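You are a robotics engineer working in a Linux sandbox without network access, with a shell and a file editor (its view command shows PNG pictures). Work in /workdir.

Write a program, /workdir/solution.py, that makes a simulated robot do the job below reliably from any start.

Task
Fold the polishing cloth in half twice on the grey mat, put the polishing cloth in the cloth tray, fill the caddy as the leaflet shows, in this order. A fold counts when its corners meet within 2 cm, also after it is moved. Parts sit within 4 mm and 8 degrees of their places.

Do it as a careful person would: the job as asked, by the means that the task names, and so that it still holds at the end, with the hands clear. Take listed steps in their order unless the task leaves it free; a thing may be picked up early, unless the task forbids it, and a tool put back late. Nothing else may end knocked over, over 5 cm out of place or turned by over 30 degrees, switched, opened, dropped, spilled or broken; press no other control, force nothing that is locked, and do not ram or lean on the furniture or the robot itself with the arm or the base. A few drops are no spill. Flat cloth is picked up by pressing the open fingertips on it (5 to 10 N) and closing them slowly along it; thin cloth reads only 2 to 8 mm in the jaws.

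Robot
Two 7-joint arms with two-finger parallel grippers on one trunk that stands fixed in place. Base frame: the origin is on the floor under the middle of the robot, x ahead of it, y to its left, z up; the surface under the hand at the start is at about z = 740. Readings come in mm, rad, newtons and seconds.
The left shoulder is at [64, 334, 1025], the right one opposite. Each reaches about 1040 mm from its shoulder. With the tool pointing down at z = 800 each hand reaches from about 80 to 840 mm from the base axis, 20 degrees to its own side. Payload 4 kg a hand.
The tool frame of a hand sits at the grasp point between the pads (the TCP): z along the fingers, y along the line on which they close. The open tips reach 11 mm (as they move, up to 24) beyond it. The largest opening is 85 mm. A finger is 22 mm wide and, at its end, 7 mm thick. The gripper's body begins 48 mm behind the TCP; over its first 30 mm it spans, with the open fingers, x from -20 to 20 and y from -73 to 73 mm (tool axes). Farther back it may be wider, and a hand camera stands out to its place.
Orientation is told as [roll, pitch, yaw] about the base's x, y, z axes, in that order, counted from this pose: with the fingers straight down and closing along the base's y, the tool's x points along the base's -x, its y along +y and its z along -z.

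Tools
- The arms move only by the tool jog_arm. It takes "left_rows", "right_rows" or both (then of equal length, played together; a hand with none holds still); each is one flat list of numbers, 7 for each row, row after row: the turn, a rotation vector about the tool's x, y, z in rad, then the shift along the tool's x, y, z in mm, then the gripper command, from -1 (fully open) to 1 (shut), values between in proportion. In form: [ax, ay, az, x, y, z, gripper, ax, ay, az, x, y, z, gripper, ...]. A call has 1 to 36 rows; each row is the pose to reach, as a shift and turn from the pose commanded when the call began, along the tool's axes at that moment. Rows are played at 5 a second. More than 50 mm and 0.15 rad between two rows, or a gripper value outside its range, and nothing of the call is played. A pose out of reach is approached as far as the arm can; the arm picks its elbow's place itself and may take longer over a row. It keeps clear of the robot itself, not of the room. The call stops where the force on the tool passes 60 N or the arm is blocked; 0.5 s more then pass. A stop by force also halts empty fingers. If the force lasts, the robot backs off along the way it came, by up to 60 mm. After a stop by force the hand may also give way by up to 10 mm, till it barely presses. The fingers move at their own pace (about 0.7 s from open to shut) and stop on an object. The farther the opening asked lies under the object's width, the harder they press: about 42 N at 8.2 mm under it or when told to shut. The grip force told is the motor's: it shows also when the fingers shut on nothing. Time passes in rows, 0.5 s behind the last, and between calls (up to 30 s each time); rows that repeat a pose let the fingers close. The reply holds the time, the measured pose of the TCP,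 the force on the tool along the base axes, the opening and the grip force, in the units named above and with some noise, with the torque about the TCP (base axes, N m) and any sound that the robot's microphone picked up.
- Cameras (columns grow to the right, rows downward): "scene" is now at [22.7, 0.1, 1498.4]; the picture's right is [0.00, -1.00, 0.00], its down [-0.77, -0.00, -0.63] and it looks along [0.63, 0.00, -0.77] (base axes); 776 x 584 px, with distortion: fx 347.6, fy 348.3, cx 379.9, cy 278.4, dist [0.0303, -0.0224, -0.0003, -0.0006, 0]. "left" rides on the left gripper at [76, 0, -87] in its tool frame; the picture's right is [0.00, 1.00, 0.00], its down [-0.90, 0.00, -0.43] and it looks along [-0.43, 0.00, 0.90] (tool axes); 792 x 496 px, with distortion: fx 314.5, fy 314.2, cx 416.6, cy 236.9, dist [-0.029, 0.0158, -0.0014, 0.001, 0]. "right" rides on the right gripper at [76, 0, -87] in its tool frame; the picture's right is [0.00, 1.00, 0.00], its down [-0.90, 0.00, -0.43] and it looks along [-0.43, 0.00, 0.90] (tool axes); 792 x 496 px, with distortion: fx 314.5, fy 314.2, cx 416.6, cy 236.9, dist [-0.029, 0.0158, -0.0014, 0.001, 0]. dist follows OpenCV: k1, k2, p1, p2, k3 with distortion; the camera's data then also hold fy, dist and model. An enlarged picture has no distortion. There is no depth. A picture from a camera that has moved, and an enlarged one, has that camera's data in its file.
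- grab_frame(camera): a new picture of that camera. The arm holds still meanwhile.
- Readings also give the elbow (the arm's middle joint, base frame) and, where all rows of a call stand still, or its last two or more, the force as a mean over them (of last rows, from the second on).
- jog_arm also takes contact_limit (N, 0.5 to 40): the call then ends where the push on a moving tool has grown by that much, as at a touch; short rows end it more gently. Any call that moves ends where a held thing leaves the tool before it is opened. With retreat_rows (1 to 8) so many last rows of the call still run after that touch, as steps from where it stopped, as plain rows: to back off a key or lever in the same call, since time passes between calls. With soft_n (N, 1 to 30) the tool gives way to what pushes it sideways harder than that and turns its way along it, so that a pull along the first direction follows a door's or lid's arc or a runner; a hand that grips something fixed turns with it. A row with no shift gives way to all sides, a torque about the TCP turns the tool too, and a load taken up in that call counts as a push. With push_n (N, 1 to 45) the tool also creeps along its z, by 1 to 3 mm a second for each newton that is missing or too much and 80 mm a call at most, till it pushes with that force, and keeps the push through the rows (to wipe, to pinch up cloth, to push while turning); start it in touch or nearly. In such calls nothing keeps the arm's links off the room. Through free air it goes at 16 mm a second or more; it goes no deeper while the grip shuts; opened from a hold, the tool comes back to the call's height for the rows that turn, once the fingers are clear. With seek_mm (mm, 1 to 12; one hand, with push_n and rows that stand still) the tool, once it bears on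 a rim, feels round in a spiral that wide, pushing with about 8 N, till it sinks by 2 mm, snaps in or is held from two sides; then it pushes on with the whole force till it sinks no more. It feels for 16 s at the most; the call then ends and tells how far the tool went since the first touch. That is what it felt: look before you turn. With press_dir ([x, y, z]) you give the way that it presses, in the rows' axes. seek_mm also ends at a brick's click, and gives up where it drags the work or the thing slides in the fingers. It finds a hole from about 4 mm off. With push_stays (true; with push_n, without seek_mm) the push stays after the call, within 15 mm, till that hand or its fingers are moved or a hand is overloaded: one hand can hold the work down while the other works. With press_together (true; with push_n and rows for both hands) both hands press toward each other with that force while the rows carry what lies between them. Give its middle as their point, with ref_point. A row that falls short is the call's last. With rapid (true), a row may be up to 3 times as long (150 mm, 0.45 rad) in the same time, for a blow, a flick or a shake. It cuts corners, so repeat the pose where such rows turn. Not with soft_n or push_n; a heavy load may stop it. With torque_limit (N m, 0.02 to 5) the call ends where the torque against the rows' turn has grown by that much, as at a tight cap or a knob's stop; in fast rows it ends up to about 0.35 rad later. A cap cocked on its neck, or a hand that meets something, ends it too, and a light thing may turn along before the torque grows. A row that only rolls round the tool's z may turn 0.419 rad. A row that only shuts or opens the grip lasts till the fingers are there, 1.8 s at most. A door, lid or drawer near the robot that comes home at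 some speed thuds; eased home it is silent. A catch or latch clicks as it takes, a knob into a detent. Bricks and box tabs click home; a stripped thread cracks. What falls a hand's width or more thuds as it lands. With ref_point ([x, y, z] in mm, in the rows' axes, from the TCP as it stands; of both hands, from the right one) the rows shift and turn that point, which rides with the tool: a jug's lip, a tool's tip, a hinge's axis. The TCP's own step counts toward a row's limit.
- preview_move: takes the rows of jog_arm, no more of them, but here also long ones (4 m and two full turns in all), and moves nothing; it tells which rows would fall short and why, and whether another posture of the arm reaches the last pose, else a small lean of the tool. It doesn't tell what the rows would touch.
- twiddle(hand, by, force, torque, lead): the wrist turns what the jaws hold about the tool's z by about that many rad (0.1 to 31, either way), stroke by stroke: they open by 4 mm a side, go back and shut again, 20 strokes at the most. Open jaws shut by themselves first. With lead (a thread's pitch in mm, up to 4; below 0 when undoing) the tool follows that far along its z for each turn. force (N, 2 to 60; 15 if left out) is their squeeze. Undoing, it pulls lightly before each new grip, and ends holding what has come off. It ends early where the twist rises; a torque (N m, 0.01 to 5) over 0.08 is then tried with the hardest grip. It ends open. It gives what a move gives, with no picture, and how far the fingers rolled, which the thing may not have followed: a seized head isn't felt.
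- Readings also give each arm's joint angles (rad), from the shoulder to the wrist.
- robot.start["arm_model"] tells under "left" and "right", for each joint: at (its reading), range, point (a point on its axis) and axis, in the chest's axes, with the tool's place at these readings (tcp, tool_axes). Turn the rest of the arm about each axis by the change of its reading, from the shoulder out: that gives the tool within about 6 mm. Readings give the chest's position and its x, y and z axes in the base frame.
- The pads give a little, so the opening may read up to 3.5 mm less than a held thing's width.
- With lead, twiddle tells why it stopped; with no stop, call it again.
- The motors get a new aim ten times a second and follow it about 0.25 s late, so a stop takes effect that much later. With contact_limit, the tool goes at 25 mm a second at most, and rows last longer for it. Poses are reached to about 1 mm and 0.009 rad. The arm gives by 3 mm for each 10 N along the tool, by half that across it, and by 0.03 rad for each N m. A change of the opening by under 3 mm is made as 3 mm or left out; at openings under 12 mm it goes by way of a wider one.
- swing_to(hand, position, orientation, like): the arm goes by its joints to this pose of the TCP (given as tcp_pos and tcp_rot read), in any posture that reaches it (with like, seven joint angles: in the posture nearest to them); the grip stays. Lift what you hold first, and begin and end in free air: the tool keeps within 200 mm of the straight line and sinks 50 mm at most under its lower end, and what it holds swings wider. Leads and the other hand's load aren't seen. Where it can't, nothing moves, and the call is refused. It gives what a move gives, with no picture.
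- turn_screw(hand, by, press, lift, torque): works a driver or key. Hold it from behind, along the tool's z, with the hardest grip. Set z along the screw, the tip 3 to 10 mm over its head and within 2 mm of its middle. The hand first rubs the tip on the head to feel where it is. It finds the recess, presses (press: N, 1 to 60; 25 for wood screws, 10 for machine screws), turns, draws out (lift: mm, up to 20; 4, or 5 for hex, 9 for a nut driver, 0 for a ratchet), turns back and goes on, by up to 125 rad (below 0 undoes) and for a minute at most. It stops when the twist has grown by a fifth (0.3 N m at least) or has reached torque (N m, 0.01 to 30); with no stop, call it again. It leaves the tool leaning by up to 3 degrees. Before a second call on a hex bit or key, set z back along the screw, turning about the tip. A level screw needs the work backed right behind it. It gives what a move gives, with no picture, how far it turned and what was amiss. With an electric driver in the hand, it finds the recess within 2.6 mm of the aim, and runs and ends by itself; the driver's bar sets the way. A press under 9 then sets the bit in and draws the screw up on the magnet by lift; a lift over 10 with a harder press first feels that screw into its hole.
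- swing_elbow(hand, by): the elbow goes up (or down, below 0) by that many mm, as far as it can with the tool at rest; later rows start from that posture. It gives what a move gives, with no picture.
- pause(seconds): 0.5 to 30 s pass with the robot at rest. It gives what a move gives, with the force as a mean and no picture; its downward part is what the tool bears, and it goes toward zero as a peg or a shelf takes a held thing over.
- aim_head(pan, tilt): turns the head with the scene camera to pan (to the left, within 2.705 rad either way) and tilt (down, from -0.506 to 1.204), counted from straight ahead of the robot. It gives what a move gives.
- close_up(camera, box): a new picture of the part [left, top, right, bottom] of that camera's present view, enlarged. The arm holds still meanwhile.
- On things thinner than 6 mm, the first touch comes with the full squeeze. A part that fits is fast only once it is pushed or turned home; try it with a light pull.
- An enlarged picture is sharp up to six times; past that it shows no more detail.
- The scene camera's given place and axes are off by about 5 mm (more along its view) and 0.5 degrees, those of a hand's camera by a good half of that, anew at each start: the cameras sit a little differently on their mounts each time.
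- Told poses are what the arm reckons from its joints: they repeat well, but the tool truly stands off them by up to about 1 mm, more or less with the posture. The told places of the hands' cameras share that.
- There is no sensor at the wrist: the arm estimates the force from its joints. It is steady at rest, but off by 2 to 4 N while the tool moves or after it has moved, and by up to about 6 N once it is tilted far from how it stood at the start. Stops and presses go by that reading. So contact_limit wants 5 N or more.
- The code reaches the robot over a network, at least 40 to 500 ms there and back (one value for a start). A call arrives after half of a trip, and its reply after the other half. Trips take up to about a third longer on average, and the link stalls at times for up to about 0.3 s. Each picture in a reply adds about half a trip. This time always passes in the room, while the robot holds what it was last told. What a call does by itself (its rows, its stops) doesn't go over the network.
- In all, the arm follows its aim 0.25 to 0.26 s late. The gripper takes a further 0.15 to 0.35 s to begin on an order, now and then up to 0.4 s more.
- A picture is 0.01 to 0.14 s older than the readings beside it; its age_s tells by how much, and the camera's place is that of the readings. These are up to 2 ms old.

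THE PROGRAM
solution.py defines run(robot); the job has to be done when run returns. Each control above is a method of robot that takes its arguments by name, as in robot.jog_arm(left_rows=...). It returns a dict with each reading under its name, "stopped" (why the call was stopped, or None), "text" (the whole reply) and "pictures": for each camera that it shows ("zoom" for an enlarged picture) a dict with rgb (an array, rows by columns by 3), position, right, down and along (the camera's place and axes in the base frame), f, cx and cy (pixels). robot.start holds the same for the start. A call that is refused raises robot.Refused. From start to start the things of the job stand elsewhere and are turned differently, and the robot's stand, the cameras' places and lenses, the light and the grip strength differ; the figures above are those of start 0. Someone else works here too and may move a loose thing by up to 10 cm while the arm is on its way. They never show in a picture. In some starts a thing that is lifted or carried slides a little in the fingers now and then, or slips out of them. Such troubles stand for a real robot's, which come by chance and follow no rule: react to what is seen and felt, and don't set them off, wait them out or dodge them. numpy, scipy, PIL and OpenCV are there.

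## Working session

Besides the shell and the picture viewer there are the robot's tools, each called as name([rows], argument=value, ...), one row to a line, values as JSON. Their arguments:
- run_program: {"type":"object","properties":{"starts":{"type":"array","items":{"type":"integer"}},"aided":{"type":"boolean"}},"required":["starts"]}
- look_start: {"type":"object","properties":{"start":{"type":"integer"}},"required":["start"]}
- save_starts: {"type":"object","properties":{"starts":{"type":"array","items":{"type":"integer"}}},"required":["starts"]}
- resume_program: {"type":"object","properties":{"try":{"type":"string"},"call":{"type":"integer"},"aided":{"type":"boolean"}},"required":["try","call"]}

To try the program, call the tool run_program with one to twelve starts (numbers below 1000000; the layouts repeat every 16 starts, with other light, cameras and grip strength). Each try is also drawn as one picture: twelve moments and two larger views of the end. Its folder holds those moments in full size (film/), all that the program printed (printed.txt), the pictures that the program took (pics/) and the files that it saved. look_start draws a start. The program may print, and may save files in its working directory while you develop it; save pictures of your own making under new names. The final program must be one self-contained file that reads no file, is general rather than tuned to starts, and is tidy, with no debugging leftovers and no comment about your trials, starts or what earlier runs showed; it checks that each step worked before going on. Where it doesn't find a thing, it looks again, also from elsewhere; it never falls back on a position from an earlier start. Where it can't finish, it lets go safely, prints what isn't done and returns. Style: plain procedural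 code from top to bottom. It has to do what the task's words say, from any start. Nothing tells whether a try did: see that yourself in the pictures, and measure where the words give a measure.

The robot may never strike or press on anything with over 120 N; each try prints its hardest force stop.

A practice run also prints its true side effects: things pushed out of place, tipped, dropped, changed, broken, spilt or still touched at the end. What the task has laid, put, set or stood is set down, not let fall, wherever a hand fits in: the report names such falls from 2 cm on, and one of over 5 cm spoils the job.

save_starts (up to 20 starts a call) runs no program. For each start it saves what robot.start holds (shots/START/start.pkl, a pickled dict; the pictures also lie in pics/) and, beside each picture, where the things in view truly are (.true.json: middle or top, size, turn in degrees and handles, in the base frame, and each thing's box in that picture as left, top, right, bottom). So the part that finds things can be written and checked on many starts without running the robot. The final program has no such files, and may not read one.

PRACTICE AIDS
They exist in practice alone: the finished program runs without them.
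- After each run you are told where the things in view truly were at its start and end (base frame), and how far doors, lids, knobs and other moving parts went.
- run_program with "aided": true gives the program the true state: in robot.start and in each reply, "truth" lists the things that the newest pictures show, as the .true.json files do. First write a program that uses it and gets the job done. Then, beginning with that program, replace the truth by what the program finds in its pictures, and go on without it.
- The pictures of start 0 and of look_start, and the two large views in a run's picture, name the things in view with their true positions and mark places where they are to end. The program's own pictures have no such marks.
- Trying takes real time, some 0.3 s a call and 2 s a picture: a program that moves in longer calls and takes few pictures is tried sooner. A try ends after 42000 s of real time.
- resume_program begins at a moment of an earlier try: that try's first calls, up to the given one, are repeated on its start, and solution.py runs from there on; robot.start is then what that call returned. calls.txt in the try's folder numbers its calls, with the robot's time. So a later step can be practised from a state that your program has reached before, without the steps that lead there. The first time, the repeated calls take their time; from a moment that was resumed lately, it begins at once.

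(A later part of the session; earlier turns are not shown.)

```bash
cd /workdir; cat src/g_cloth.py
```

```text
# ---------------------------------------------------------------- room for the cloth

def spot(ahead, left, up=0.0):
    """A place counted from where the middle of the cloth's near edge is to lie."""
    return state["origin"] + vec(ahead, left, up)


def intrusion(spheres, depth, half_width):
    """How far these balls reach into a patch of the folding area."""
    ahead, left, _ = (spheres[:, :3] - state["origin"]).T
    return np.max(np.minimum(depth - ahead, left + half_width) + spheres[:, 3])


def in_the_way(name, foot, axis, half_width):
    """Whether a part lies in the folding area, or stands where the hand over it would knock it."""
    return intrusion(part_spheres(name, foot, axis), 370, 255 if axis[2] > 0.9 else half_width) > 0


def off_rim(p):
    """How far a place is outside the tray's rim; below zero inside it."""
    return np.abs(level(p - state["tray"]) @ spin(Z, state["tray turn"])).max() - TRAY[0] / 2


def ground(p):
    """The point of the mat, or of the tray's bottom, under a place."""
    return level(p, TABLE + 4 * (off_rim(p) < 0))


def find_tray_again():
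    tray = find_tray(look("scene", state["tray"], 330))
    need(tray is not None, "the tray is not to be seen")
    state["tray"], state["tray turn"] = tray


def move_away(name, room, half_width):
    """Set a part down outside the folding area, with that much room round it."""
    standing = state["parts"][name][1][2] > 0.9 or name != "lens brush"
    goals = [place for p in free_spots(name, lambda p: p[1] < spot(0, -200)[1])
             for place in ([(p, Z)] if standing else [lying(name, *p[:2], turn) for turn in (np.pi, -np.pi / 2)])]
    others = obstacles(name)
    goals = [(foot, axis) for foot, axis in goals if on_mat(foot, 15) and on_mat(foot + 125 * axis, 15)
             and not in_the_way(name, foot, axis, half_width) and distance(part_spheres(name, foot, axis), others) > room]
    _, goal = best_goal(name, goals[:12])
    need(goal, f"there is no place to put the {name}")
    shift_part(name, *goal)


def make_room(half_width):
    """Choose the folding area, to the right of the tray, and move out of it whatever is in the way."""
    for _ in range(8):
        survey()
        find_tray_again()
        edge = state["tray"][1] - TRAY[0] / 2 * (1 + abs(np.sin(state["tray turn"])))
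        state["origin"] = vec(np.clip(395, state["front"] + 55, state["front"] + 120), min(edge - 207, state["wall"] + 530), TABLE)
        name = next((name for name, place in state["parts"].items() if in_the_way(name, *place, half_width)), None)
        middle, angle = state["caddy"]
        caddy = caddy_spheres(middle, angle)
        blocks = intrusion(caddy, 150, 160) > 0
        shifts = sorted((vec(x, -y, 0) for x in range(0, 200, 10) for y in range(0, 160, 10)), key=norm)
        shifts = [shift for patch in [(200, 197)] + [(162, 172)] * bool(blocks) for shift in shifts if intrusion(caddy + [*shift, 0], *patch) < 0]
        if intrusion(caddy, 190, 185) > 0 and shift_caddy(shifts):
            continue
        if name:
            move_away(name, 15, half_width)
        elif blocks and state["parts"]:
            name = min(state["parts"], key=lambda name: distance(part_spheres(name, *state["parts"][name]), caddy))
            move_away(name, 60, half_width)
        else:
            return


def return_caddy():
    """Carry the caddy back if it had to make way for the cloth."""
    for _ in range(3):
        if norm(state["caddy shift"]) > 35:
            survey()
            shift_caddy([-share * state["caddy shift"] for share in (1, 0.8, 0.6)])


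# ---------------------------------------------------------------- seeing the cloth

def cloth_outline(centre, radius):
    """The outline of the cloth as the head sees it against the mat, with a point for each mm or so."""
    view = look("scene", centre, radius)
    cells = grid(state["front"] + np.arange(-2, 520), state["wall"] + np.arange(40, MAT[1] + 40), TABLE + 2)
    yellow = np.pad(evidence(view, "yellow")[1:-1, 1:-1], 1, constant_values=-1)
    if "lens brush" in state["parts"]:
        foot, axis = state["parts"]["lens brush"]
        handle = project(view, foot + rings([(-4, 12), (90, 12)]) @ axes_along(axis).T)
        cv2.fillConvexPoly(yellow, cv2.convexHull(handle.astype(np.int32)), -1)
    mask = cv2.morphologyEx((sample(view, yellow, cells) > 0).astype(np.uint8), cv2.MORPH_CLOSE, np.ones((3, 3)))
    contours = [c for c in cv2.findContours(mask, cv2.RETR_EXTERNAL, cv2.CHAIN_APPROX_NONE)[0] if cv2.contourArea(c) > 3000]
    need(contours, "the cloth is not to be seen")
    columns, rows = max(contours, key=cv2.contourArea)[:, 0].T
    note('truth', true_corners() - state['origin'] if TRUTH else 0) #dbg
    return level(cells[0, 0], TABLE) + np.column_stack([rows, columns, 0 * rows])


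def tip_toward(outline, way):
    """The cloth's farthest point that way, and the way into the cloth from there."""
    points = np.roll(outline, -np.argmax(outline @ way), axis=0)
    inward = unit(unit(points[35:70].mean(axis=0) - points[0]) + unit(points[-70:-35].mean(axis=0) - points[0]) - 0.3 * unit(way))
    return points[0], inward


def corner_toward(outline, way):
    """The cloth's corner that way, and how far in mm it is from a flat, square one."""
    points = np.roll(outline, -np.argmax(outline @ way), axis=0)[:, :2].astype(np.float32)
    lines = [cv2.fitLine(side, cv2.DIST_HUBER, 0, 0.01, 0.01)[:, 0] for side in (points[18:85], points[-85:-18])]
    normals = np.array([(line[1], -line[0]) for line in lines])
    meeting = np.linalg.lstsq(normals, [normal @ line[2:] for normal, line in zip(normals, lines)], rcond=None)[0]
    gaps = np.linalg.norm(points - meeting, axis=1)
    return level(points[gaps.argmin()], TABLE), gaps.min() + 25 * abs(normals[0] @ normals[1])


def near_edge(outline):
    """The cloth's near corners by hand, the ways along that edge (leftward) and off it, and the worst flaw in mm."""
    found = {hand: corner_toward(outline, SIDE[hand] * Y - X) for hand in HANDS}
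    corners = {hand: found[hand][0] for hand in HANDS}
    along = unit(corners["left"] - corners["right"])
    flaws = [flaw for _, flaw in found.values()] + [abs(norm(corners["left"] - corners["right"]) - CLOTH) / 2]
    note('edge', *[c - state['origin'] for c in corners.values()], np.array(flaws)) #dbg
    return corners, along, np.cross(along, Z), max(flaws)


def edge_scores(shade, on_cloth, faint):
    """For each cell, how well a layer's edge runs from there to the last column, with no other edge in the rows beyond it."""
    along, across = np.meshgrid(np.arange(-6, 7), np.arange(-6, 7))
    steps = []
    for slope in (0, -0.4, 0.4, -0.8, 0.8):
        u, w = np.array([across - slope * along, along + slope * across]) / np.hypot(1, slope)
        kernel = u * (np.exp(-u ** 2) - 0.085 * np.exp(-u ** 2 / 6)) * np.exp(-w ** 2 / 12)
        step = cv2.filter2D(shade, -1, 2 * kernel / np.abs(kernel).sum())
        steps.append(np.maximum(step, -0.4 * step) * (1 - 0.3 * abs(slope)))
    edge = np.clip((np.max(steps, axis=0) - faint) / (2 * faint), 0, 1) * on_cloth
    beyond = np.maximum.accumulate((edge * (np.argmax(steps, axis=0) < 3))[::-1])[::-1]
    scores = edge - 0.3 - 0.8 * np.pad(beyond[6:], ((0, 6), (0, 0)))
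    for column in range(scores.shape[1] - 2, -1, -1):
        scores[:, column] += np.maximum(scores[:, column + 1], ndimage.maximum_filter1d(scores[:, column + 1], 3) - 0.22)
    return scores


def corner_cells(corner, side, height):
    """Points half a mm apart round a near corner; rows and columns both run into the cloth."""
    inside = np.arange(-40, 68, 0.5)
    return corner + grid(inside, -side * inside, height)


def is_cloth(view, cells):
    return sample(view, ((np.abs(view["hue"] - 48) < 20) & (view["saturation"] > 0.17)).astype(np.float32), cells) > 0.5


def top_corner(views, corner, side, layers):
    """Where the two edges of the top layer meet, as a steep and a flat view agree on it.

    A curled corner looks blunt; its tip lies midway between the two shoulders.
    """
    cells, rises = corner_cells(corner, side, 3 * layers - 1), np.arange(-4, 6 * layers - 3)
    scores = np.zeros(cells.shape[:2]) - np.abs(rises - 2)[:, None, None]
    for view, faint, weight in zip(views, (0.015, 0.025), (0.6, 1)):
        cloth, pixels = is_cloth(view, cells), project(view, cells)
        need(cloth.mean() > 0.1, "the cloth's corner is not to be seen")
        shade = sample(view, np.log(cv2.GaussianBlur(view["rgb"][..., :2].mean(axis=2, dtype=np.float32), (0, 0), 0.7) + 6), cells)
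        shade = np.where(cloth, shade, np.minimum(shade, np.median(shade[cloth]) - 0.5))
        shown = ndimage.maximum_filter(cloth, 3) & np.all((pixels > 2) & (pixels + 3 < view["rgb"].shape[1::-1]), axis=-1)
        wedge = np.where(shown, edge_scores(shade, shown, faint) + edge_scores(shade.T, shown.T, faint).T, -500)
        sight = cells[108, 108] - view["place"]
        parallax = 2 * sight[:2] * (1, -side) / sight[2]
        scores += [weight * ndimage.shift(ndimage.maximum_filter(wedge, 3), rise * parallax, order=0, cval=-500) for rise in rises]
    rise, row, column = np.unravel_index(np.argmax(scores), scores.shape)
    rows, columns = np.indices(cells.shape[:2])
    nearby = np.where(np.hypot(rows - row, columns - column) < 50, scores.max(axis=0) + 0.3 * (rows + columns), -np.inf)
    shoulders = [np.argmax(nearby + bias * (rows - columns)) for bias in (0.7, -0.7)]
    return cells.reshape(-1, 3)[shoulders].mean(axis=0) + rises[rise] * Z


def lowest_corner(view, corner, side, top):
    """The corner that shows from under the top one near where it is expected; if none does, it lies hidden."""
    cells, inward = corner_cells(corner, side, 1.5), vec(1, -side, 0)
    cloth = ndimage.binary_opening(is_cloth(view, cells), np.ones((3, 3)))
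    labels = ndimage.label(cloth)[0]
    cloth = labels == np.argmax(np.bincount(labels[cloth], minlength=1))
    points = cells[cloth & (cv2.GaussianBlur(cloth.astype(np.float32), (0, 0), 5) < 0.4)]
    covered = unproject(view, project(view, top), corner[2] + 1.5)
    points = points[(np.linalg.norm(points - corner, axis=1) < 22) & (np.linalg.norm(points - covered, axis=1) > 5)]
    if len(points):
        return ground(points[np.argmin(points @ inward)] - 1.5 * inward)
    return corner + inward * np.maximum(inward * (top - corner), 0)


def stray_edges(corner):
    """How many square mm of edges run across the folded cloth whose near right corner lies there."""
    step_aside(*HANDS)
    view, cells = look("scene", corner + vec(80, 80, 0), 130), corner + grid(np.arange(-15, 180), np.arange(-15, 180), 6)
    inner = ndimage.binary_erosion(ndimage.binary_fill_holes(is_cloth(view, cells)), iterations=38)
    steps = ndimage.gaussian_gradient_magnitude(sample(view, np.log(view["value"]), cells), 1)
    note('flap', int(np.sum(steps[inner] > 0.03))); tag('flap') #dbg
    return np.sum(steps[inner] > 0.03)


# ---------------------------------------------------------------- handling the cloth

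def slant(hand, inward, forward=0.0):
    """The tool closing along x, with its camera outward and its fingers pointing inward and forward."""
    return pointed(pointed(upright(SIDE[hand] * Y), -SIDE[hand] * Y, inward), X, forward)


def closing_along(hand, way):
    """The tool straight down and closing that way, with its camera outward or away from the robot."""
    side = np.cross(Z, way)
    return upright(side * np.sign(side @ (X + 1.5 * SIDE[hand] * Y)))


def within_reach(hand, place):
    return norm(level(place - SHOULDER[hand])) < 735


def step_aside(*hands):
    """Take the hands up and out to their own sides."""
    ways = {}
    for hand in hands:
        p = state["aim"][hand][0]
        ways[hand] = [(level(p, max(p[2], 860)),), (spot(20, SIDE[hand] * 300, 190), upright(X), 30)]
    need(move(ways, step=48), "a hand was stopped on its way")


def kept_clear(p, R):
    """The waypoint that has the shut fingertips at p, with the tool set more upright if it would touch something."""
    def room(waypoint):
        own = hand_spheres(0)
        own[:, :3] = waypoint[0] + own[:, :3] @ waypoint[1].T
        return min(distance(own[8:], obstacles()), 12)

    lean = np.cross(R[:, 2], -Z)
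    return max((tips_at(p, spin(lean, share * np.arcsin(norm(lean))) @ R) for share in (0, 0.25, 0.5, 0.75, 1)), key=room)


def sweep(grips, layers, drop):
    """Pin the cloth with one finger and slowly sweep its edge against that finger with the other, which is lower by that drop.

    The drop has to be less than the cloth's thickness, or the pinning finger bears no load and the lowest layer slides under it.
    """
    press, steps = 2 if layers == 1 else 5, int(min(bite for _, _, bite in grips.values()) / 3.3)
    above, down, shut = {}, {}, {}
    for hand, (edge, inward, bite) in grips.items():
        spare = next((spare for spare in (10 + 2 * layers, 9) if abs(off_rim(edge - spare * inward)) > 13), 6)
        R, gap = closing_along(hand, inward), bite + spare
        stretch = level(edge + bite * inward - SHOULDER[hand])
        lean = np.clip((norm(stretch) - 705) / 250, 0.15 * (OTHER[hand] in state["pinching"] and R[0, 0] > 0.95), 0.2)
        R = pointed(R, R[:, 0], lean * np.sign(stretch @ R[:, 0]))

        def at(opening, height=0):
            tilt = min(drop / (opening + 7), 0.035 * min(layers, 2))
            up = height - press + 10 * lean + (opening / 2 + 7) * tilt
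            return tips_at(ground(edge) + (bite - opening / 2) * inward + up * Z, pointed(R, inward, tilt), opening)
        above[hand], down[hand] = [at(gap, 100)] * bool(norm(tips(hand) - edge) > 60) + [at(gap, 26)], at(gap)
        shut[hand] = [at(opening) for opening in (*np.linspace(gap, 13, steps)[1:], 0)]
    need(move(above, step=48), "a hand was stopped on its way to the cloth")
    move(down, step=6, hold=1, contact_limit=22 + 8 * (layers > 1))
    need(all(tips(hand)[2] < ground(tips(hand))[2] + 14 for hand in grips), "a finger met something on its way to the cloth")
    note('F', *[state['now'][hand + '_wrist_force'][2] for hand in grips]) #dbg
    move(shut, hold=3)
    note('W', layers, *[width(hand) for hand in grips]) #dbg


def pinch(grips, layers=1, least=1.35):
    """Take hold of the cloth; a grip is a point of its edge, the way into it and how far in to pin it.

    A hand that gets too little tries again farther in.
    """
    need(layers > 1 or all(clear_of_rim(edge, inward) for edge, inward, _ in grips.values()), "the cloth lies against the tray")
    for more, least in ((0, least), (0.6, least), (1.2, 0.9)):
        sweep(grips, layers, 0.68 * layers + more * (layers == 1))
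        state["pinching"].update({hand: bite for hand, (_, _, bite) in grips.items() if width(hand) >= least})
        grips = {hand: (edge, inward, bite + 6) for hand, (edge, inward, bite) in grips.items() if hand not in state["pinching"]}
        if not grips:
            return
        move({hand: [(state["aim"][hand][0] + 3 * Z, None, 24), (state["aim"][hand][0] + 20 * Z,)] for hand in grips}, step=10)
< truncated lines 281-501 >
...ft"] - corners["right"])
    return along, np.cross(along, Z)


def fold_once(outline):
    """Bring the far corners, which the hands hold, back onto the near ones, and return these.

    The lower half turns a little as the fold rolls over it, so the aim is taken again just before the end.
    """
    def ways(steps):
        along, back = edge_axes(corners)
        middle = (corners["left"] + corners["right"]) / 2 - 2 * along
        return {hand: [(middle + (insets[hand] + ahead) * back + SIDE[hand] * (span / 2 + 5 * share) * along + up * Z,
                        Rotation.from_rotvec(turns[hand] * share).as_matrix() @ firsts[hand]) for ahead, up, share in steps] for hand in HANDS}

    corners, along, back, _ = near_edge(outline)
    tag('flat') #dbg
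    span = np.clip(norm(tips("left") - tips("right")), 262, 285)
    insets = {hand: np.interp(width(hand), (1.9, 2.3), (28, 17)) for hand in HANDS}
    firsts = {hand: state["aim"][hand][1] for hand in HANDS}
    turns = {hand: turn_between(firsts[hand], pointed(closing_along(hand, back - SIDE[hand] * along), 0.1 * back - SIDE[hand] * along, 0.25))
             for hand in HANDS}
    if not succeeds(carry, ways(((217, 78, 0), (167, 105, 0.1), (117, 110, 0.3), (62, 80, 0.6), (36, 52, 0.78))), step=30, hold=1):
        need(all(tips(hand)[0] < corners[hand][0] + 120 for hand in HANDS), "the cloth slipped")
    outline = cloth_outline(spot(60, 0), 200)
    for hand in HANDS:
        moved = outline[np.argmax(outline @ (SIDE[hand] * along - back))]
        note('moved', hand, moved - corners[hand], state['pinching'].get(hand)) #dbg
        if norm(moved - corners[hand]) < 35:
            corners[hand] = moved
    move({hand: [kept_clear(p, R) for p, R in way] for hand, way in ways(((14, 33, 0.9), (0, 10, 1))).items()}, step=20, hold=1)
    release(*HANDS)
    return corners


def finger_way(hand, places, layers, heights):
    """Waypoints for the shut fingertips, straight down, at these heights over that many layers of cloth."""
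    R = upright(state["aim"][hand][1][:, 0])
    return [tips_at(ground(place) + (2 * layers + up) * Z, R) for place, up in zip(places, heights)]


def pat(places, layers):
    """Tip over what stands up at the top layer's rim and press it flat; a place is a point of the rim and the way in."""
    def way(insides, heights):
        return {hand: finger_way(hand, place + np.outer(insides, inward), layers, heights) for hand, (place, inward) in places.items()}

    need(move(way((42, 42), (60, 25)), step=48), "a hand was stopped on its way to the cloth")
    move(way((40, 12, 8, 8), (13, 11, 6, -3.5)), step=10, hold=1)
    note('F', *[state['now'][hand + '_wrist_force'][2] for hand in places]) #dbg
    move(way((8, 8), (15, 50)))


def rub(strokes, layers, press=2.0):
    """Draw the top layer along with the shut fingertips; a stroke is a place and a shift. Short ones are left out."""
    def way(shares, heights):
        return {hand: finger_way(hand, place + np.outer(shares, shift), layers, heights) for hand, (place, shift) in strokes.items()}

    strokes = {hand: stroke for hand, stroke in strokes.items() if norm(stroke[1]) > 3.5}
    if strokes:
        note('rub', *[x for hand, (p, s) in strokes.items() for x in (hand, p - state['origin'], s)]) #dbg
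        need(move(way((0, 0), (70, 30)), step=48), "a hand was stopped on its way to the cloth")
        move(way((0, 0, 0, 1), (10, -press, -press, -press)), step=8, hold=1)
        note('F', *[state['now'][hand + '_wrist_force'][2] for hand in strokes]) #dbg
        move(way((1, 1), (15, 60)), step=45)


def peek(places, layers):
    """Look aslant at near corners of the cloth; a place is a corner and its side. Returns where the top layer's and the lowest lie."""
    views, seen = {hand: [] for hand in places}, {}
    for out, up, tip in ((65, 180, 0), (125, 150, 0.12)):
        ways, centres = {}, {}
        for hand, (corner, side) in places.items():
            outward, centres[hand] = heading(2.1 * side), corner + vec(12, -8 * side, 2 * layers)
            R = pointed(upright(outward), -outward, tip)
            ways[hand] = (centres[hand] + out * outward + up * Z - R @ state["cameras"][hand]["place"], R, OPEN)
        need(move(ways, step=48, hold=1), "a hand was stopped on its way")
        for hand in places:
            views[hand].append(look(hand, centres[hand], 58))
    for hand, (corner, side) in places.items():
        top = top_corner(views[hand], corner, side, layers)
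        seen[hand] = ground(top), lowest_corner(views[hand][0], corner, side, top)
        peeked(hand, corner, side, layers, top, seen[hand][1]) #dbg
    return seen


def match_corners(corners):
    """Rub the top layer till its corners lie on the two below. Returns the lower two, and how far to the right the top layer lies."""
    along, back = edge_axes(corners)
    inward = {hand: unit(back - SIDE[hand] * along) for hand in HANDS}
    pat({hand: (corners[hand], inward[hand]) for hand in HANDS}, 2)
    for tries in range(6):
        seen = peek({hand: (corners[hand], SIDE[hand]) for hand in HANDS}, 2)
        for hand, (_, outermost) in seen.items():
            if tries and min((outermost - corners[hand]) @ way for way in (back, -SIDE[hand] * along)) < -9:
                seen[hand] = outermost, corners[hand]
        tops, corners = ({hand: seen[hand][layer] for hand in HANDS} for layer in (0, 1))
        errors = {hand: corners[hand] + 3 * inward[hand] - 3 * along - tops[hand] for hand in HANDS}
        note('errors', *errors.values()) #dbg
        need(max(map(norm, errors.values())) < 60, "the first fold is far out")
        left, right = (errors[hand] @ along for hand in HANDS)
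        aside, stretch = (left + right) / 2, max(left - right - 8, 0) / 2
        if max(abs(aside), stretch, *(abs(error @ back) for error in errors.values())) < 4.5 + 1.5 * tries:
            return corners, aside + 3
        behind = {hand: max(errors[hand] @ back, 0) * back for hand in HANDS}
        outward = {hand: 1.2 * max(SIDE[hand] * aside + stretch, 0) * SIDE[hand] * along + min(errors[hand] @ back, 0) * back for hand in HANDS}
        rub({hand: (tops[hand] + 110 * back - 22 * SIDE[hand] * along, 1.3 * behind[hand]) for hand in HANDS}, 2)
        rub({hand: (tops[hand] + behind[hand] + 36 * inward[hand], outward[hand]) for hand in HANDS}, 2)
    raise Failed("the corners of the first fold won't meet")


def left_behind():
    """Whether the lower layer still lies on the mat where the right hand has lifted the cloth's end."""
    view = look("right", tips("right"), 95)
    cells = level(tips("right"), TABLE + 1) + grid(np.arange(-35, -5), np.arange(26, 38), 0)
    note('behind', np.mean(sample(view, evidence(view, "yellow"), cells) > 0), true_corners() - tips('right') if TRUTH else 0) #dbg
    return np.mean(sample(view, evidence(view, "yellow"), cells) > 0) > 0.5


def fold_again(corners, beyond, bite):
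    """Take the left end of the doubled cloth with both hands and turn it over onto the right end, like a page, or that far beyond.

    Returns whether the hands had both layers; if not, they have put the end back.
    """
    along, back = edge_axes(corners)
    step_aside(*HANDS)
    outline = cloth_outline(spot(80, 0), 200)

    def rim(outline, corner, outward, ahead):
        points = outline[np.abs((outline - corner) @ back - ahead) < 6]
        need(len(points), "the cloth is not where it was")
        return corner + ahead * back + np.max((points - corner) @ outward) * outward

    depth = np.max(((outline - corners["left"]) @ back)[(corners["left"] - outline) @ along < 60], initial=0) - 7
    note('depth', depth, beyond) #dbg
    need(130 < depth < 180, "the first fold is not in half")
    pinch({"left": (rim(outline, corners["left"], along, depth - 14), -along, 44)}, layers=2, least=3.1)
    carry({"left": [(tips("left") + 14 * Z, pointed(pointed(upright(back), -back, 0.2), -along, 0.9))]})
    drawn = cloth_outline(corners["left"] + vec(60, -40, 0), 120)
    tag('left'); note('corner', tip_toward(drawn, along - back)[0] - corners['left']) #dbg
    pinch({"right": (rim(drawn, tip_toward(drawn, along - back)[0], along, 54), -along, bite)}, layers=2, least=3.1)
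    starts = {hand: (tips(hand), state["aim"][hand][1]) for hand in HANDS}
    ends = {"left": rim(outline, corners["right"], -along, depth - 22) + (52 - beyond) * along + 2 * Z,
            "right": corners["right"] + 60 * back + (64 - beyond) * along}
    short = (norm(level(ends["left"] - SHOULDER["left"])) - 690) / 290
    lasts = {"left": pointed(pointed(upright(back), back, np.clip(short / 2, -0.1, 0.2)), -along, max(short + 0.1, 0.64)),
             "right": pointed(pointed(upright(back), back, np.clip(short / 2, 0, 0.15)), along, 0.36)}

    def ways(steps):
        return {hand: [(level(p, TABLE) + share * (ends[hand] - level(p, TABLE)) + up * Z,
                        Rotation.from_rotvec(turn_between(R, lasts[hand]) * share).as_matrix() @ R) for share, up in steps]
                for hand, (p, R) in starts.items()}

    carry(ways([(0.1, 38)]), step=30, hold=1)
    if left_behind():
        carry(ways([(0, 14)]), step=12)
        release("right")
        step_aside("right")
        release("left")
        return False
    carry(ways(((0.3, 74), (0.5, 90), (0.7, 76), (0.88, 45), (1, 17))), step=30, hold=1)
    note('W', *map(width, HANDS)) #dbg
    move({hand: (state["aim"][hand][0] + 3 * Z, None, 26) for hand in HANDS}, hold=1)
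    state["pinching"].clear()
    wiped = {hand: state["aim"][hand][0] - 52 * along - 6 * Z for hand in HANDS}
    move({"left": [(wiped["left"],), (wiped["left"] + vec(0, 40, 60),)], "right": [(wiped["right"],), (wiped["right"] + 60 * Z,)]}, step=15)
    stray_edges(corners["right"]); tag('wiped') #dbg
    for most in (100, 300):
        iron(corners["right"], along)
        if stray_edges(corners["right"]) < most:
            return True
    raise Failed("a layer of the cloth flipped over")


def iron(corner, along):
    """Hold the folded cloth down with the left hand and stroke its right edge open and flat with the right."""
    back = np.cross(along, Z)
    pin, R = corner + 38 * back + 128 * along, pointed(upright(back), -along, 0.55)
    ways = {"left": [tips_at(pin + up * Z, R) for up in (110, 30)],
            "right": [tips_at(corner + 50 * back + 30 * along + up * Z, upright(back)) for up in (90, 50)]}
    need(move(ways, step=48) and move({"left": tips_at(pin + 4 * Z, R)}, step=8), "a hand was stopped on its way to the cloth")
    for ahead in (55, 135, 18):
        end = corner + ahead * back
        stroke = finger_way("right", end + np.outer((66, 66, 66, 4, 4), unit(pin - end)), 4, (40, 20, -2, -2, 30))
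        need(move({"right": stroke[:2]}) and move({"right": stroke[2:]}, step=10), "a hand was stopped as it stroked the cloth")
    move({"left": tips_at(pin + 50 * Z, R)}, step=15)


def match_top_corner(hand, corner, along, goal, tolerance):
    """Rub the uppermost of the four corners till it lies so far ahead and left of the lowest."""
    back = np.cross(along, Z)
    diagonal = unit(along + back)
    for tries in range(6):
        top, lowest = peek({hand: (corner, -1)}, 4)[hand]
        if tries == 0 and off_rim(corner) < 0:
            corner = lowest
        error = corner + goal[0] * back + goal[1] * along - top
        note('error', error) #dbg
        need(norm(error) < 60, "the second fold is far out")
        if norm(error) < tolerance + 1.5 * tries:
            return
        inward, press = max(error @ along, 0) * along + max(error @ back, 0) * back, 2 + 0.6 * tries
        rub({hand: (top + 100 * unit(inward) + 25 * diagonal, 1.2 * inward)}, 4, press)
        if error @ along < -10 and tries % 2:
            rub({hand: (top + 125 * back + 22 * along, (error @ along) * along)}, 4, press)
        else:
            rub({hand: (top + inward + 30 * diagonal, 1.1 * (error - inward))}, 4, press)
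        pat({hand: (corner, diagonal)}, 4)
    raise Failed("the corners of the second fold won't meet")


def folded_outline():
    """Look at the tray and the cloth with the hands out of the way, and check that the cloth is a square of half its size."""
    step_aside(*HANDS)
    need(move({"left": (spot(-20, 480, 200),)}), "a hand was stopped on its way")
    find_tray_again()
    outline = cloth_outline(spot(80, 130), 280)
    sides = cv2.minAreaRect(outline[:, :2].astype(np.float32))[1]
    note('square', np.array(sides), max(map(off_rim, outline)), min(map(off_rim, outline))) #dbg
    need(all(0.44 < side / CLOTH < 0.62 for side in sides), "the cloth has come unfolded")
    return outline


def draw_into_tray(outline):
    """Take the folded cloth by its last crease and draw it over the rim into the tray.

    The pinch pulls the upper layers ahead; with the fingers pointing forward, the bend round their tips makes up for that.
    """
    far, near = (corner_toward(outline, Y + side * X)[0] for side in (1, -1))
    crease = outline[np.argmin(np.linalg.norm(outline - (far + near) / 2 + 5 * X, axis=1))]
    pinch({"left": (crease, np.cross(unit(far - near), Z), 28)}, layers=4)
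    left = heading(state["tray turn"] + np.pi / 2)
    R, end = closing_along("left", left), state["tray"] + 56 * left
    way = [(tips("left") + vec(10, 20, 30), 0), (end - 190 * left + 75 * Z, 0.25), (end - 60 * left + 62 * Z, 0.55), (end + 20 * Z, 0.6)]
    carry({"left": [(p, pointed(R, left, lean)) for p, lean in way]}, step=25, hold=1)
    release("left")


def put_in_tray():
    """Move the folded cloth into the tray and see that its corners still meet there."""
    for _ in range(4):
        outline = folded_outline()
        if max(map(off_rim, outline)) < 0:
            match_top_corner("left", ground(corner_toward(outline, -X - Y)[0]), heading(state["tray turn"] + np.pi / 2), (1, 7), 8)
            need(max(map(off_rim, folded_outline())) < 0, "the cloth lies on the tray's rim")
            return
        need(min(map(off_rim, outline)) > 10, "the cloth lies on the tray's rim")
        if not succeeds(draw_into_tray, outline):
            free_hands()
    raise Failed("the cloth won't go into the tray")


def fold_cloth():
    """Spread the cloth, fold it twice and put it in the tray."""
    if not succeeds(attempt, make_room, 215, tries=3):
        attempt(make_room, 180)
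    note('origin', state['origin'], state['front']) #dbg
    corners = fold_once(spread())
    for bite in (44, 47, 50):
        corners, aside = match_corners(corners)
        tag('once') #dbg
        beyond = np.clip(aside - 1, -2, 7)
        if fold_again(corners, beyond, bite):
            break
    else:
        raise Failed("the fingers can't get hold of both layers")
    match_top_corner("right", corners["right"], edge_axes(corners)[0], (-1, -beyond), 6)
    tag('twice') #dbg
    put_in_tray()
    tag('tray') #dbg
```

```bash
cd /workdir; sed -n 278,505p src/g_cloth.py
```

```text
        if not grips:
            return
        move({hand: [(state["aim"][hand][0] + 3 * Z, None, 24), (state["aim"][hand][0] + 20 * Z,)] for hand in grips}, step=10)
    raise Failed("the fingers can't get hold of the cloth")


def pinch_tips(found):
    """Pinch tips of the cloth (place, way in, flaw), and note which hands have got a clean corner."""
    pinch({hand: (tip, inward, 32) for hand, (tip, inward, _) in found.items()})
    state["by corner"].update({hand: flaw < 14 and width(hand) < 3.6 for hand, (_, _, flaw) in found.items()})


def release(*hands):
    """Open the fingers a little and draw them up without dragging the cloth."""
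    move({hand: (state["aim"][hand][0] + 3 * Z, None, 24) for hand in hands}, hold=1)
    ways = {}
    for hand in hands:
        p, R = state["aim"][hand]
        ways[hand] = [(p + 25 * Z - 8 * level(R[:, 2]), None, 36), (p + 70 * Z - 20 * level(R[:, 2]),)]
        state["pinching"].pop(hand, None)
    move(ways, step=20)


def carry(ways, **options):
    """Move the fingertips that pinch the cloth through these places and rotations."""
    arrived = move({hand: [kept_clear(p, R) for p, R in way] for hand, way in ways.items()}, **options)
    state["pinching"] = {hand: bite for hand, bite in state["pinching"].items() if width(hand) > 0.7}
    need(all(hand in state["pinching"] for hand in ways), "the cloth slipped")
    need(arrived or "contact_limit" in options, "a hand was stopped as it carried the cloth")


def carry_abreast(span, way, aside=0.0, **options):
    """Carry the cloth with the hands side by side; the way is a list of (ahead, up, slant)."""
    carry({hand: [(spot(ahead, aside + SIDE[hand] * span / 2, up), slant(hand, inward, inward / 5 + max(spot(ahead, 0)[0] - 680, 0) / 400))
                  for ahead, up, inward in way] for hand in HANDS}, **options)


def lay_out(span, aside=0.0, drag=0.0):
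    """Lay the hanging cloth down away from the robot, so that its lowest part is nearest, and look at it."""
    if span > 330:
        carry_abreast(span, [(-20, 235, 0.5), (40, 175, 0.3), (155, 85, 0.15)], step=30)
        carry_abreast(span - 15, [(190, 62, 0.12)])
    else:
        carry_abreast(span, [(-20 - drag, 298, 0.6), (85 - drag, 205, 0.6), (225 - drag, 80, 0.3), (262, 52, 0.3)], aside, step=30)
    return cloth_outline(spot(110, 0), 230)


def straighten(span, outline, tolerance):
    """Lay the cloth, held by two corners, down anew till its near edge lies straight and centred. Returns its outline and whether it does."""
    aside = 0.0
    for tries in range(3):
        corners, along, _, flaw = near_edge(outline)
        off_centre = (corners["left"] + corners["right"])[1] / 2 - spot(0, 0)[1]
        if flaw < tolerance + 2 * tries and -15 < off_centre < 8 and along[1] > 0.99:
            return outline, True
        if tries < 2:
            aside = np.clip(aside - off_centre * (flaw < 16), -40, 40)
            carry_abreast(span, [(105, 260, 0.6), (55, 335, 0.6), (-20, 335, 0.6)], aside, hold=4)
            outline = lay_out(span, aside, 55)
    return outline, False


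def take_near_side():
    """Pinch the cloth as it lies: its nearest tip with the right hand, its edge near the leftmost tip with the left."""
    step_aside(*HANDS)
    outline = cloth_outline(spot(150, 40), 400)
    near, inward = tip_toward(outline, -X - 0.5 * Y)
    left = tip_toward(outline, Y)[0]
    along = unit(left - near)
    back = np.cross(along, Z)
    side = outline[np.abs((left - outline) @ along - 55) < 2]
    pinch({"right": (near, inward, 33)})
    carry({"right": [(tips("right") + 8 * Z, pointed(state["aim"]["right"][1], Y - 0.5 * X, 0.3))]})
    pinch({"left": (side[np.argmin(side @ back)], back, 38)})


def hang(taut):
    """Lift the cloth by both grips and, if asked, draw them apart till it is taut. Returns their distance."""
    span = min(norm(tips("left") - tips("right")), 380)
    carry_abreast(span, [(110, 150, 0.3), (90, 340, 0.6), (-20, 365, 0.6)], hold=1 if taut else 4)
    if taut:
        carry_abreast(min(span + 120, 410), [(-20, 365, 0.6)], step=2.2, contact_limit=5)
        note('taut', span, norm(tips("left") - tips("right")), state['now']['left_wrist_force'], state['now']['right_wrist_force']) #dbg
        span = norm(tips("left") - tips("right")) - 5
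        carry_abreast(span, [(-20, 365, 0.6)], hold=4)
    return span


def trail(hand):
    """Let the cloth hang from one hand and lay it down so that its lowest part lies near the other. Returns its outline."""
    step_aside(OTHER[hand])
    carry({hand: [(spot(ahead, SIDE[hand] * out, up), slant(hand, inward, inward / 5))
                  for ahead, out, up, inward in ((150, 110, 220, 0.45), (20, 40, 365, 0.6), (0, 20, 365, 0.6), (0, 20, 365, 0.6),
                                                 (90, 70, 240, 0.6), (230, 170, 55, 0.6))]}, step=30)
    return cloth_outline(spot(110, 0), 230)


def can_take(hand, tip, inward):
    """Whether this hand gets at a tip of the cloth while the other holds its far side."""
    ahead, left, _ = tip - state["origin"]
    return -SIDE[hand] * left < min(120, 150 - 1.2 * ahead) and within_reach(hand, tip + 32 * inward)


def clear_of_rim(edge, inward):
    """Whether the fingers can pinch the cloth's edge here without the tray's rim between or under them."""
    outer, inner = off_rim(edge - 16 * inward), off_rim(edge + 36 * inward)
    return outer * inner > 0 and min(abs(outer + 2), abs(inner + 2)) > 10


def fingers_fit(tip, inward):
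    """Whether the open fingers can come down on either side of this tip of the cloth."""
    outer, inner = tip - 16 * inward, tip + 36 * inward
    fingers = np.array([[*p + up * Z, radius] for p in (outer, inner) for up, radius in ((12, 14), (60, 25), (110, 55))])
    return distance(fingers, obstacles()) > 0 and min(outer[0], inner[0]) > state["front"] + 4 and clear_of_rim(tip, inward)


def best_tip(outline, angles, cost):
    """Of the cloth's tips in these directions, the cheapest that is like a corner. Returns it, the way in and its flaw."""
    options = [(*tip_toward(outline, heading(angle)), corner_toward(outline, heading(angle))[1]) for angle in angles]
    return min(options, key=lambda option: min(option[2], 60) + cost(*option[:2]) + 100 * (not fingers_fit(*option[:2])))


def lowest_tip(hand, outline):
    """The corner that hung lowest and now lies nearest, for this hand to take."""
    return best_tip(outline, np.pi + np.linspace(-0.8, 0.8, 5), lambda tip, inward: tip[0] / 4 + 25 * (not can_take(hand, tip, inward)))


def take_any_tip():
    """Pinch a tip of the cloth wherever it has come to lie, and lift it."""
    def cost(tip, inward):
        missed = sum(norm(tip - earlier) < 25 for earlier in state["tips tried"])
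        return norm(tip - spot(100, 0)) / 10 + 60 * missed + 200 * (not any(within_reach(hand, tip + 32 * inward) for hand in HANDS))

    for hand in HANDS:
        park(hand)
    tip, inward, flaw = best_tip(cloth_outline(spot(150, 60), 420), np.arange(16) * np.pi / 8, cost)
    hand = "left" if tip[1] > 0 else "right"
    state["tips tried"].append(tip)
    step_aside(*HANDS)
    pinch_tips({hand: (tip, inward, flaw)})
    carry({hand: [(tips(hand) + 110 * Z, state["aim"][hand][1])]})


def take_with_both_hands():
    """Give each free hand a grip on the cloth. Returns whether the grips will bear a pull."""
    if "tips tried" not in state:
        state["tips tried"], state["by corner"] = [], dict.fromkeys(HANDS, False)
        take_near_side()
        return False
    if not state["pinching"]:
        take_any_tip()
    for hand in HANDS:
        if hand not in state["pinching"]:
            pinch_tips({hand: lowest_tip(hand, trail(OTHER[hand]))})
    return True


def near_tips(outline):
    """For each hand, the near corner on its side, the way into the cloth there and the corner's flaw."""
    corners, along, back, _ = near_edge(outline)
    return {hand: (corners[hand], unit(back - SIDE[hand] * along), corner_toward(outline, SIDE[hand] * Y - X)[1]) for hand in HANDS}


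def take_near_corners(span):
    """Lay the open cloth down and take it anew by its near corners."""
    carry_abreast(span, [(235, 36, 0.2)])
    release(*HANDS)
    step_aside(*HANDS)
    pinch_tips(near_tips(cloth_outline(spot(110, 0), 230)))


def take_lowest_tip(span, outline):
    """Let go with the hand that has held longer and, if it gets there, pinch the cloth's lowest tip with it."""
    hand = next(iter(state["pinching"]))
    if state["by corner"][hand] and not can_take(hand, *lowest_tip(hand, outline)[:2]):
        hand = OTHER[hand]
    if span <= 330:
        carry_abreast(span, [(240, 48, 0.6)])
    release(hand)
    tip, inward, flaw = lowest_tip(hand, outline)
    note('tip', hand, tip - state['origin'], inward, flaw) #dbg
    if can_take(hand, tip, inward):
        pinch_tips({hand: (tip, inward, flaw)})


def open_out(tolerance):
    """Hang the cloth from both hands and lay it out. Returns its outline if it lies flat; if not, takes a better grip."""
    span = hang(take_with_both_hands())
    by_edge = 255 < span < 308
    outline = lay_out(span, drag=30 * by_edge)
    corners, along, _, flaw = near_edge(outline)
    open_wide = span < 310 and along[1] > 0.9 and flaw < 20
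    if by_edge and along[1] > 0.9 and flaw < (45 if span > 275 or all(state["by corner"].values()) else 12):
        if min(corner[0] for corner in corners.values()) < spot(16, 0)[0]:
            outline, flat = straighten(span, outline, tolerance)
            if flat:
                return outline
            open_wide = True
    if open_wide and all(fingers_fit(tip, inward) for tip, inward, _ in near_tips(outline).values()):
        take_near_corners(span)
    else:
        take_lowest_tip(span, outline)
    return None


def spread():
    """Lay the cloth out flat, whatever state it is in, and keep hold of its far corners. Returns its outline.

    Whichever way a cloth hangs, its lowest point is a corner. So each hand in turn takes the lowest point,
    till they hold the two ends of one edge. A hand that loses its grip takes a new one in the next round.
    """
    for rounds in range(10):
        try:
            if (outline := open_out(11 + max(rounds - 3, 0))) is not None:
                return outline
        except Failed as trouble:
            note('LOST', trouble, list(state['pinching'])) #dbg
            need(len(state["pinching"]) < 2, str(trouble))
    raise Failed("the cloth won't lie flat")


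def edge_axes(corners):
    """The ways along the near edge (leftward) and off it."""
    along = unit(corners["left"] - corners["right"])
    return along, np.cross(along, Z)


def fold_once(outline):
```

```bash
cd /workdir; cat src/x_run.py; cat dev/st.py; cat dev/sv.py; cat dev/tf.py; cat src/z_dev.py
```

```text
# ---------------------------------------------------------------- the job

def note_start(robot):
    """Take in the first readings."""
    start = robot.start
    state.update(robot=robot, now=start, arms=start["arm_model"], gap=dict.fromkeys(HANDS, OPEN), held=None, pinching={},
                 parts={}, seated=set(), tried=[], cameras={}, fix=dict.fromkeys((*HANDS, "scene"), np.zeros(6)))
    state["aim"], state["caddy shift"] = {hand: pose(hand) for hand in HANDS}, np.zeros(3)
    for hand in HANDS:
        view, (p, R) = view_of(start["pictures"][hand]), pose(hand)
        state["cameras"][hand] = dict(view, place=R.T @ (view["place"] - p), axes=view["axes"] @ R)


def get_ready():
    """Bring the arms into a known posture, find the things and tune the cameras to the arms."""
    robot = state["robot"]
    robot.aim_head(pan=0, tilt=0.9)
    state["cameras"]["scene"] = view_of(robot.grab_frame(camera="scene")["pictures"]["scene"])
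    move({"left": (vec(400, 300, 1020),), "right": (vec(430, -230, 1020),)})
    swing("left", vec(300, 420, 1000), upright(X))
    swing("right", vec(380, -260, 1000), upright(X))
    move({"right": (vec(215, -320, 1000),)}, hold=1)
    view = look("scene", vec(560, -60, TABLE), 480)
    tray = find_tray(view)
    need(tray is not None, "the tray is not to be seen")
    state["tray"], state["tray turn"] = tray
    find_bounds(view, tray[0])
    note('bounds', state['front'], state['wall'], *state['leaflet']) #dbg
    survey()
    calibrate()


def calibrate():
    """Tune the hand cameras on the fingers, then the head's on where they see the tray and the caddy."""
    for _ in range(3):
        before = state["tray"], state["caddy"][0]
        R = pointed(upright(X), X, 0.5)
        travel("left", before[0] + vec(-105, 0, 220), R, OPEN)
        travel("right", vec(before[1][0] - 40, max(before[1][1], state["wall"] + 150), 950), R, OPEN)
        tuned = [calibrate_hand_camera(hand) for hand in HANDS]
        close = find_tray(look("left", before[0], 175)), find_caddy(look("right", before[1], 130))
        for hand in HANDS:
            park(hand)
        view = look("scene", (before[0] + before[1]) / 2, 380)
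        seen = find_tray(view), find_caddy(view)
        need(seen[0] and seen[1], "the tray or the caddy is not to be seen")
        state["tray"], state["caddy"] = seen[0][0], seen[1]
        if all(tuned) and all(close) and all(norm(a[0] - b) < 4 for a, b in zip(seen, before)):
            break
    else:
        raise Failed("the cameras can't be tuned")
    true, pixels = np.array([place for place, _ in close]), project(view, np.array([place for place, _ in seen]))
    doubt = vec(3, 3, 6, 0.005, 0.005, 0.005)
    state["fix"]["scene"] = doubt * least_squares(
        lambda q: np.append((project(corrected(view, q * doubt), true) - pixels) * 2, q), np.zeros(6)).x
    state["tray"], state["caddy"] = true[0], close[1]
    find_bounds(corrected(view, state["fix"]["scene"]), true[0])
    note('calib', true, state['fix']['scene'][:3], state['fix']['scene'][3:] * 1000, state['front'], state['wall']) #dbg


def succeeds(step, /, *arguments, **options):
    """Whether a step runs through without a mishap."""
    try:
        step(*arguments, **options)
    except (Failed, state["robot"].Refused) as trouble:
        note('FAILED', step.__name__, trouble) #dbg
        state["trouble"] = str(trouble)
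        return False
    return True


def put_back():
    """Set the held part down on a free place of the mat."""
    name, foot, _ = state["held"]
    p, R = pose("right")
    move({"right": (p + 30 * Z,)}, step=15)
    drop = min(np.min(state["load"][:, :3] @ R[2] - state["load"][:, 3]), foot @ R[2])
    poses = [(level(spot - turned @ foot, TABLE - drop), turned)
             for spot in free_spots(name, lambda place: True)[:6] for turned in (spin(Z, k * np.pi / 4) @ R for k in range(8))]
    set_down(name, *best_pose(poses, width("right") + 15, obstacles(), R, 70)[1:])


def free_hands():
    """After a mishap: set down what is held, open the jaws and lift the hands."""
    for hand in HANDS:
        state["aim"][hand] = pose(hand)
    if state["held"] and holds(state["held"][0]) and not succeeds(put_back) and state["held"]:
        move({"right": (level(pose("right")[0], TABLE),)}, step=10, contact_limit=6)
        state["aim"]["right"] = pose("right")
        let_go()
    state["held"] = None
    if state["pinching"]:
        places = {hand: tips(hand) - state["origin"] for hand in state["pinching"]}
        ways = {hand: kept_clear(spot(max(ahead, min(up, 220)), left * (0.7 if up > 150 else 1), min(up, 35)), state["aim"][hand][1])
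                for hand, (ahead, left, up) in places.items()}
        succeeds(move, ways, step=20, contact_limit=10)
        release(*places)
    for hand in HANDS:
        p, R = state["aim"][hand]
        if p[2] < 860:
            move({hand: [(p + 2 * Z, None, min(width(hand) + 15, OPEN)), (p + 2 * Z,), (p + 90 * Z,)]}, step=20)


def attempt(step, *arguments, tries=4):
    """Do a step, starting it afresh after a mishap."""
    for _ in range(tries):
        if succeeds(step, *arguments):
            return
        succeeds(free_hands)
    raise Failed(state["trouble"])


def fill_caddy():
    """Put the parts into their holes in the leaflet's order, looking after each at what is in."""
    for _ in range(8):
        survey()
        missing = [name for name in PARTS if name not in state["seated"]]
        if not missing:
            return
        fill_hole(missing[0])
    raise Failed(f"the {missing[0]} won't stay in its hole")


def run(robot):
    note_start(robot)
    steps = [("find the things", get_ready, 3), ("fold the cloth twice and put it in the tray", fold_cloth, 7),
             ("put the caddy back", return_caddy, 3), ("fill the caddy", fill_caddy, 12)]
    while steps and succeeds(attempt, steps[0][1], tries=steps[0][2]):
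        del steps[0]
    if steps:
        print(f"Stopped because {state['trouble']}. Not done: {'; '.join(title for title, _, _ in steps)}.")
        if "origin" in state:
            succeeds(return_caddy)
            succeeds(free_hands)
    else:
        print("The cloth lies folded twice in the tray and the caddy is filled.")
    for hand in HANDS:
        if "leaflet" in state and "caddy" in state:
            succeeds(park, hand)
# st.py RUN : corner offsets through the stages (x,y rel. to L0; L2 rel. to L3 after fold 1)
import sys; a=sys.argv[1:]; sys.argv=sys.argv[:1]
exec(open('/workdir/dev/pv.py').read())
f=lambda v:'%3d,%3d'%tuple(np.round(v[:2]))
for run in a:
  for st in starts(run):
    S=[s for s in peeks(run,st) if s['k'] is not None]; groups=[]
    for s in S:
        stage=1 if s['layers']==2 else 2 if s['hand']=='right' else 3
        if not groups or groups[-1][0]!=stage: groups.append((stage,[]))
        groups[-1][1].append(s)
    for stage,G in groups:
        if stage==1:
            l=[s for s in G if s['side']==1]; r=[s for s in G if s['side']==-1]; L=(r[-1]['want'][1],r[-1]['want'][0],l[-1]['want'][0],l[-1]['want'][1])
            print(st,'1:',len(l),*[f"l {f(k[L[2]]-k[L[3]])} z{k[L[2]][2]-740:.0f} r {f(k[L[1]]-k[L[0]])} z{k[L[1]][2]-740:.0f} skew {(k[L[3]]-k[L[0]])[0]:.0f} |" for k in (l[0]['k'],l[-1]['k'])])
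        else:
            print('    ',f'{stage}:',len(G),*[' '.join(f'{f(k[i]-k[L[0]])},{(k[i]-k[L[0]])[2]:2.0f} ' for i in L[1:])+f'={cdist(k,k).max():3.0f} |' for k in (G[0]['k'],G[-1]['k'])], 'err',f(G[-1]['top']-G[-1]['k'][L[3]]),'mem',f(G[-1]['corner']-G[-1]['k'][L[0]]))
# sv.py RUN:ST.. REGEX scale cols : pictures of experiments (hand views turned upright)
import sys; a=sys.argv[1:]; sys.argv=sys.argv[:1]
exec(open('/workdir/dev/dl.py').read())
ims=[];lab=[]
for s in a[0].split(','):
    run,st=s.split(':')
    for e in pics(run,int(st),a[1]):
        v=V(e); im=bgr(v)
        if v['axes'][1][2]>0: im=np.ascontiguousarray(im[::-1,::-1])
        ims.append(im); lab.append(f"{s} #{e['n']}")
show(ims,int(a[3]),float(a[2]),lab)
# tf.py RUN.. : transfer: W, lag of each layer, and what each rub round did in the tray
import sys; a=sys.argv[1:]; sys.argv=sys.argv[:1]
exec(open('/workdir/dev/pv.py').read())
import re
f=lambda v:'%3d,%3d'%tuple(np.round(v[:2]))
for run in a:
  for st in starts(run):
    S=[s for s in peeks(run,st) if s['k'] is not None]
    ev=[];n=0
    for l in open(f'/workdir/runs/{run}_start{st}/out.txt'):
        if l.startswith('#'): n=int(l.split()[0][1:])
        elif l.startswith('W 3') or l.startswith('W 2'): ev.append((n,l.split()[1],l.split()[2]))
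    T=[s for s in S if s['layers']==4 and s['hand']=='left']
    if not T: continue
    B=[s for s in S if s['layers']==4 and s['hand']=='right' and s['n']<T[0]['n']][-1]
    l=[s for s in S if s['layers']==2 and s['side']==1 and s['n']<B['n']][-1]; r=[s for s in S if s['layers']==2 and s['side']==-1 and s['n']<B['n']][-1]
    L=(r['want'][1],r['want'][0],l['want'][0],l['want'][1]); rel=lambda s:s['k'][list(L[1:])]-s['k'][L[0]]
    if norm(rel(B)[2])>35: continue
    print(st,'W2',[w for n,k,w in ev if k=='2' and l['n']<n<B['n']],'W3',[w for n,k,w in ev if k=='3' and B['n']<n<T[0]['n']],'pre',rel(B)[:,1].round().astype(int),'lag',(rel(T[0])-rel(B))[:,1].round().astype(int),'dx',(rel(T[0])-rel(B))[:,0].round().astype(int),'rubs',*[(rel(b)-rel(a))[:,1].round().astype(int) for a,b in zip(T,T[1:])])


# ---- dev only
import os, re, sys, pickle, time, traceback
say = print
LOG = []
def note(*a):
    def f(x):
        if isinstance(x, np.ndarray): return str(np.round(x, 2 if x.size and abs(x).max() < 7 else 0).tolist()).replace('.0,', ',').replace('.0]', ']').replace(' ', '')
        if isinstance(x, (float, np.floating)): return f'{x:.2f}'
        return str(x)
    with open('out.txt', 'a') as o: o.write(' '.join(f(x) for x in a) + '\n')
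def variant():
    m = re.search(r'start(\d+)', os.getcwd()); return int(m.group(1)) // 16 if m else None
TRUTH = {}
def true_corners(): return np.array(TRUTH['polishing cloth']['own_corners'])
class Spy:
    def __init__(s, robot):
        s.r = robot; s.start = robot.start; s.Refused = robot.Refused; s.n = 0; s.t0 = time.time(); s.clock = 0
        for t in robot.start.get('truth', []): TRUTH[t['name']] = t
    def __getattr__(s, name):
        def call(**kw):
            if time.time() - s.t0 > globals().get('LIMIT', 1e9): raise TimeoutError
            who = '<'.join(f.name for f in traceback.extract_stack()[::-1][1:5] if f.name not in ('move', 'look', 'run', '<module>', '<listcomp>'))
            try: r = getattr(s.r, name)(**kw)
            except s.Refused as e: note('REFUSED', name, who, e); raise
            s.n += 1; s.clock = r.get('clock', s.clock)
            for t in r.get('truth') or []: TRUTH[t['name']] = t
            e = dict(n=s.n, name=name, who=who, kw=kw, r={k: v for k, v in r.items() if k != 'pictures'}, aim=dict(state.get('aim', {})))
            e['state'] = pickle.dumps({k: v for k, v in state.items() if k not in ('robot', 'cameras', 'now')})
            for k, p in (r.get('pictures') or {}).items():
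                e['pic'] = dict(p, rgb=cv2.imencode('.jpg', np.ascontiguousarray(p['rgb']), [1, 97, cv2.IMWRITE_JPEG_SAMPLING_FACTOR, cv2.IMWRITE_JPEG_SAMPLING_FACTOR_444])[1]); e['fix'] = dict(state.get('fix', {}))
            with open('log.pkl', 'ab') as o: pickle.dump(e, o)
            t = f'#{s.n} [{s.clock:.0f} {time.time()-s.t0:.0f}] {name[:5]} {who}'
            if 'left_tcp_pos' in r:
                for h in HANDS:
                    if h + '_rows' in kw or kw.get('hand') == h:
                        t += f" |{h[0]} {r[h+'_tcp_pos']} F{np.round(r[h+'_wrist_force']).astype(int).tolist()} w{r[h+'_gripper_width']} e{np.round(r[h+'_elbow']).astype(int).tolist()} j{np.min(JOINT_LIMIT-np.abs(r[h+'_joint angles'])):.2f}"
                ex = [l for l in r['text'].split('\n') if l and not l.startswith(('clock', 'left_', 'right_', 'chest', 'head', 'left joints', 'right joints', 'truth'))]
                t += ' ' + ' '.join(ex)[:260]
            else: t += ' ' + kw.get('camera', '')
            note(t.replace(', ', ','))
            return r
        return call
main_run = globals().get('run')
def run(robot):
    try: (globals().get('experiment') or main_run)(Spy(robot))
    except Exception:
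        note(traceback.format_exc()); say(traceback.format_exc()[-600:])
def snap(tag, c, r):
    look('scene', c, r)
    if TRUTH: note('K', tag, true_corners() - state['origin'], TRUTH['polishing cloth']['top_z'] - 740)
def tag(name):
    if not TRUTH: note('K', name); return
    k = true_corners(); note('K', name, k - state['origin'], TRUTH['polishing cloth']['top_z'] - 740, round(cdist(k, k).max(), 1))
    if name == 'flat':
        far = np.argsort(-k[:, 2] - k[:, 0])
        state['want'] = {s: [max(part, key=lambda i: s * k[i, 1]) for part in (far[:2], far[2:])] for s in (1, -1)}
    if name == 'tray': say('spread', round(cdist(k, k).max(), 1))
def peeked(hand, corner, side, layers, top, low):
    o = state['origin']; t = ''; w = None
    if TRUTH:
        k = true_corners(); w = state['want'][side] if layers == 2 else (state['want'][1][1], state['want'][-1][1]); t = ('err', top - k[w[0]], (low - k[w[1]])[:2], 'mem', (corner - k[w[1]])[:2], 'rel', k - k[w[1]], list(map(int, w)), round(cdist(k, k).max()))
    note('P', hand[0], layers, top - o, (low - o)[:2], *t)
    with open('peeks.pkl', 'ab') as f: pickle.dump(dict(n=state['robot'].n, hand=hand, corner=corner, side=side, layers=layers, top=top, low=low, k=true_corners() if TRUTH else None, want=w), f)
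```

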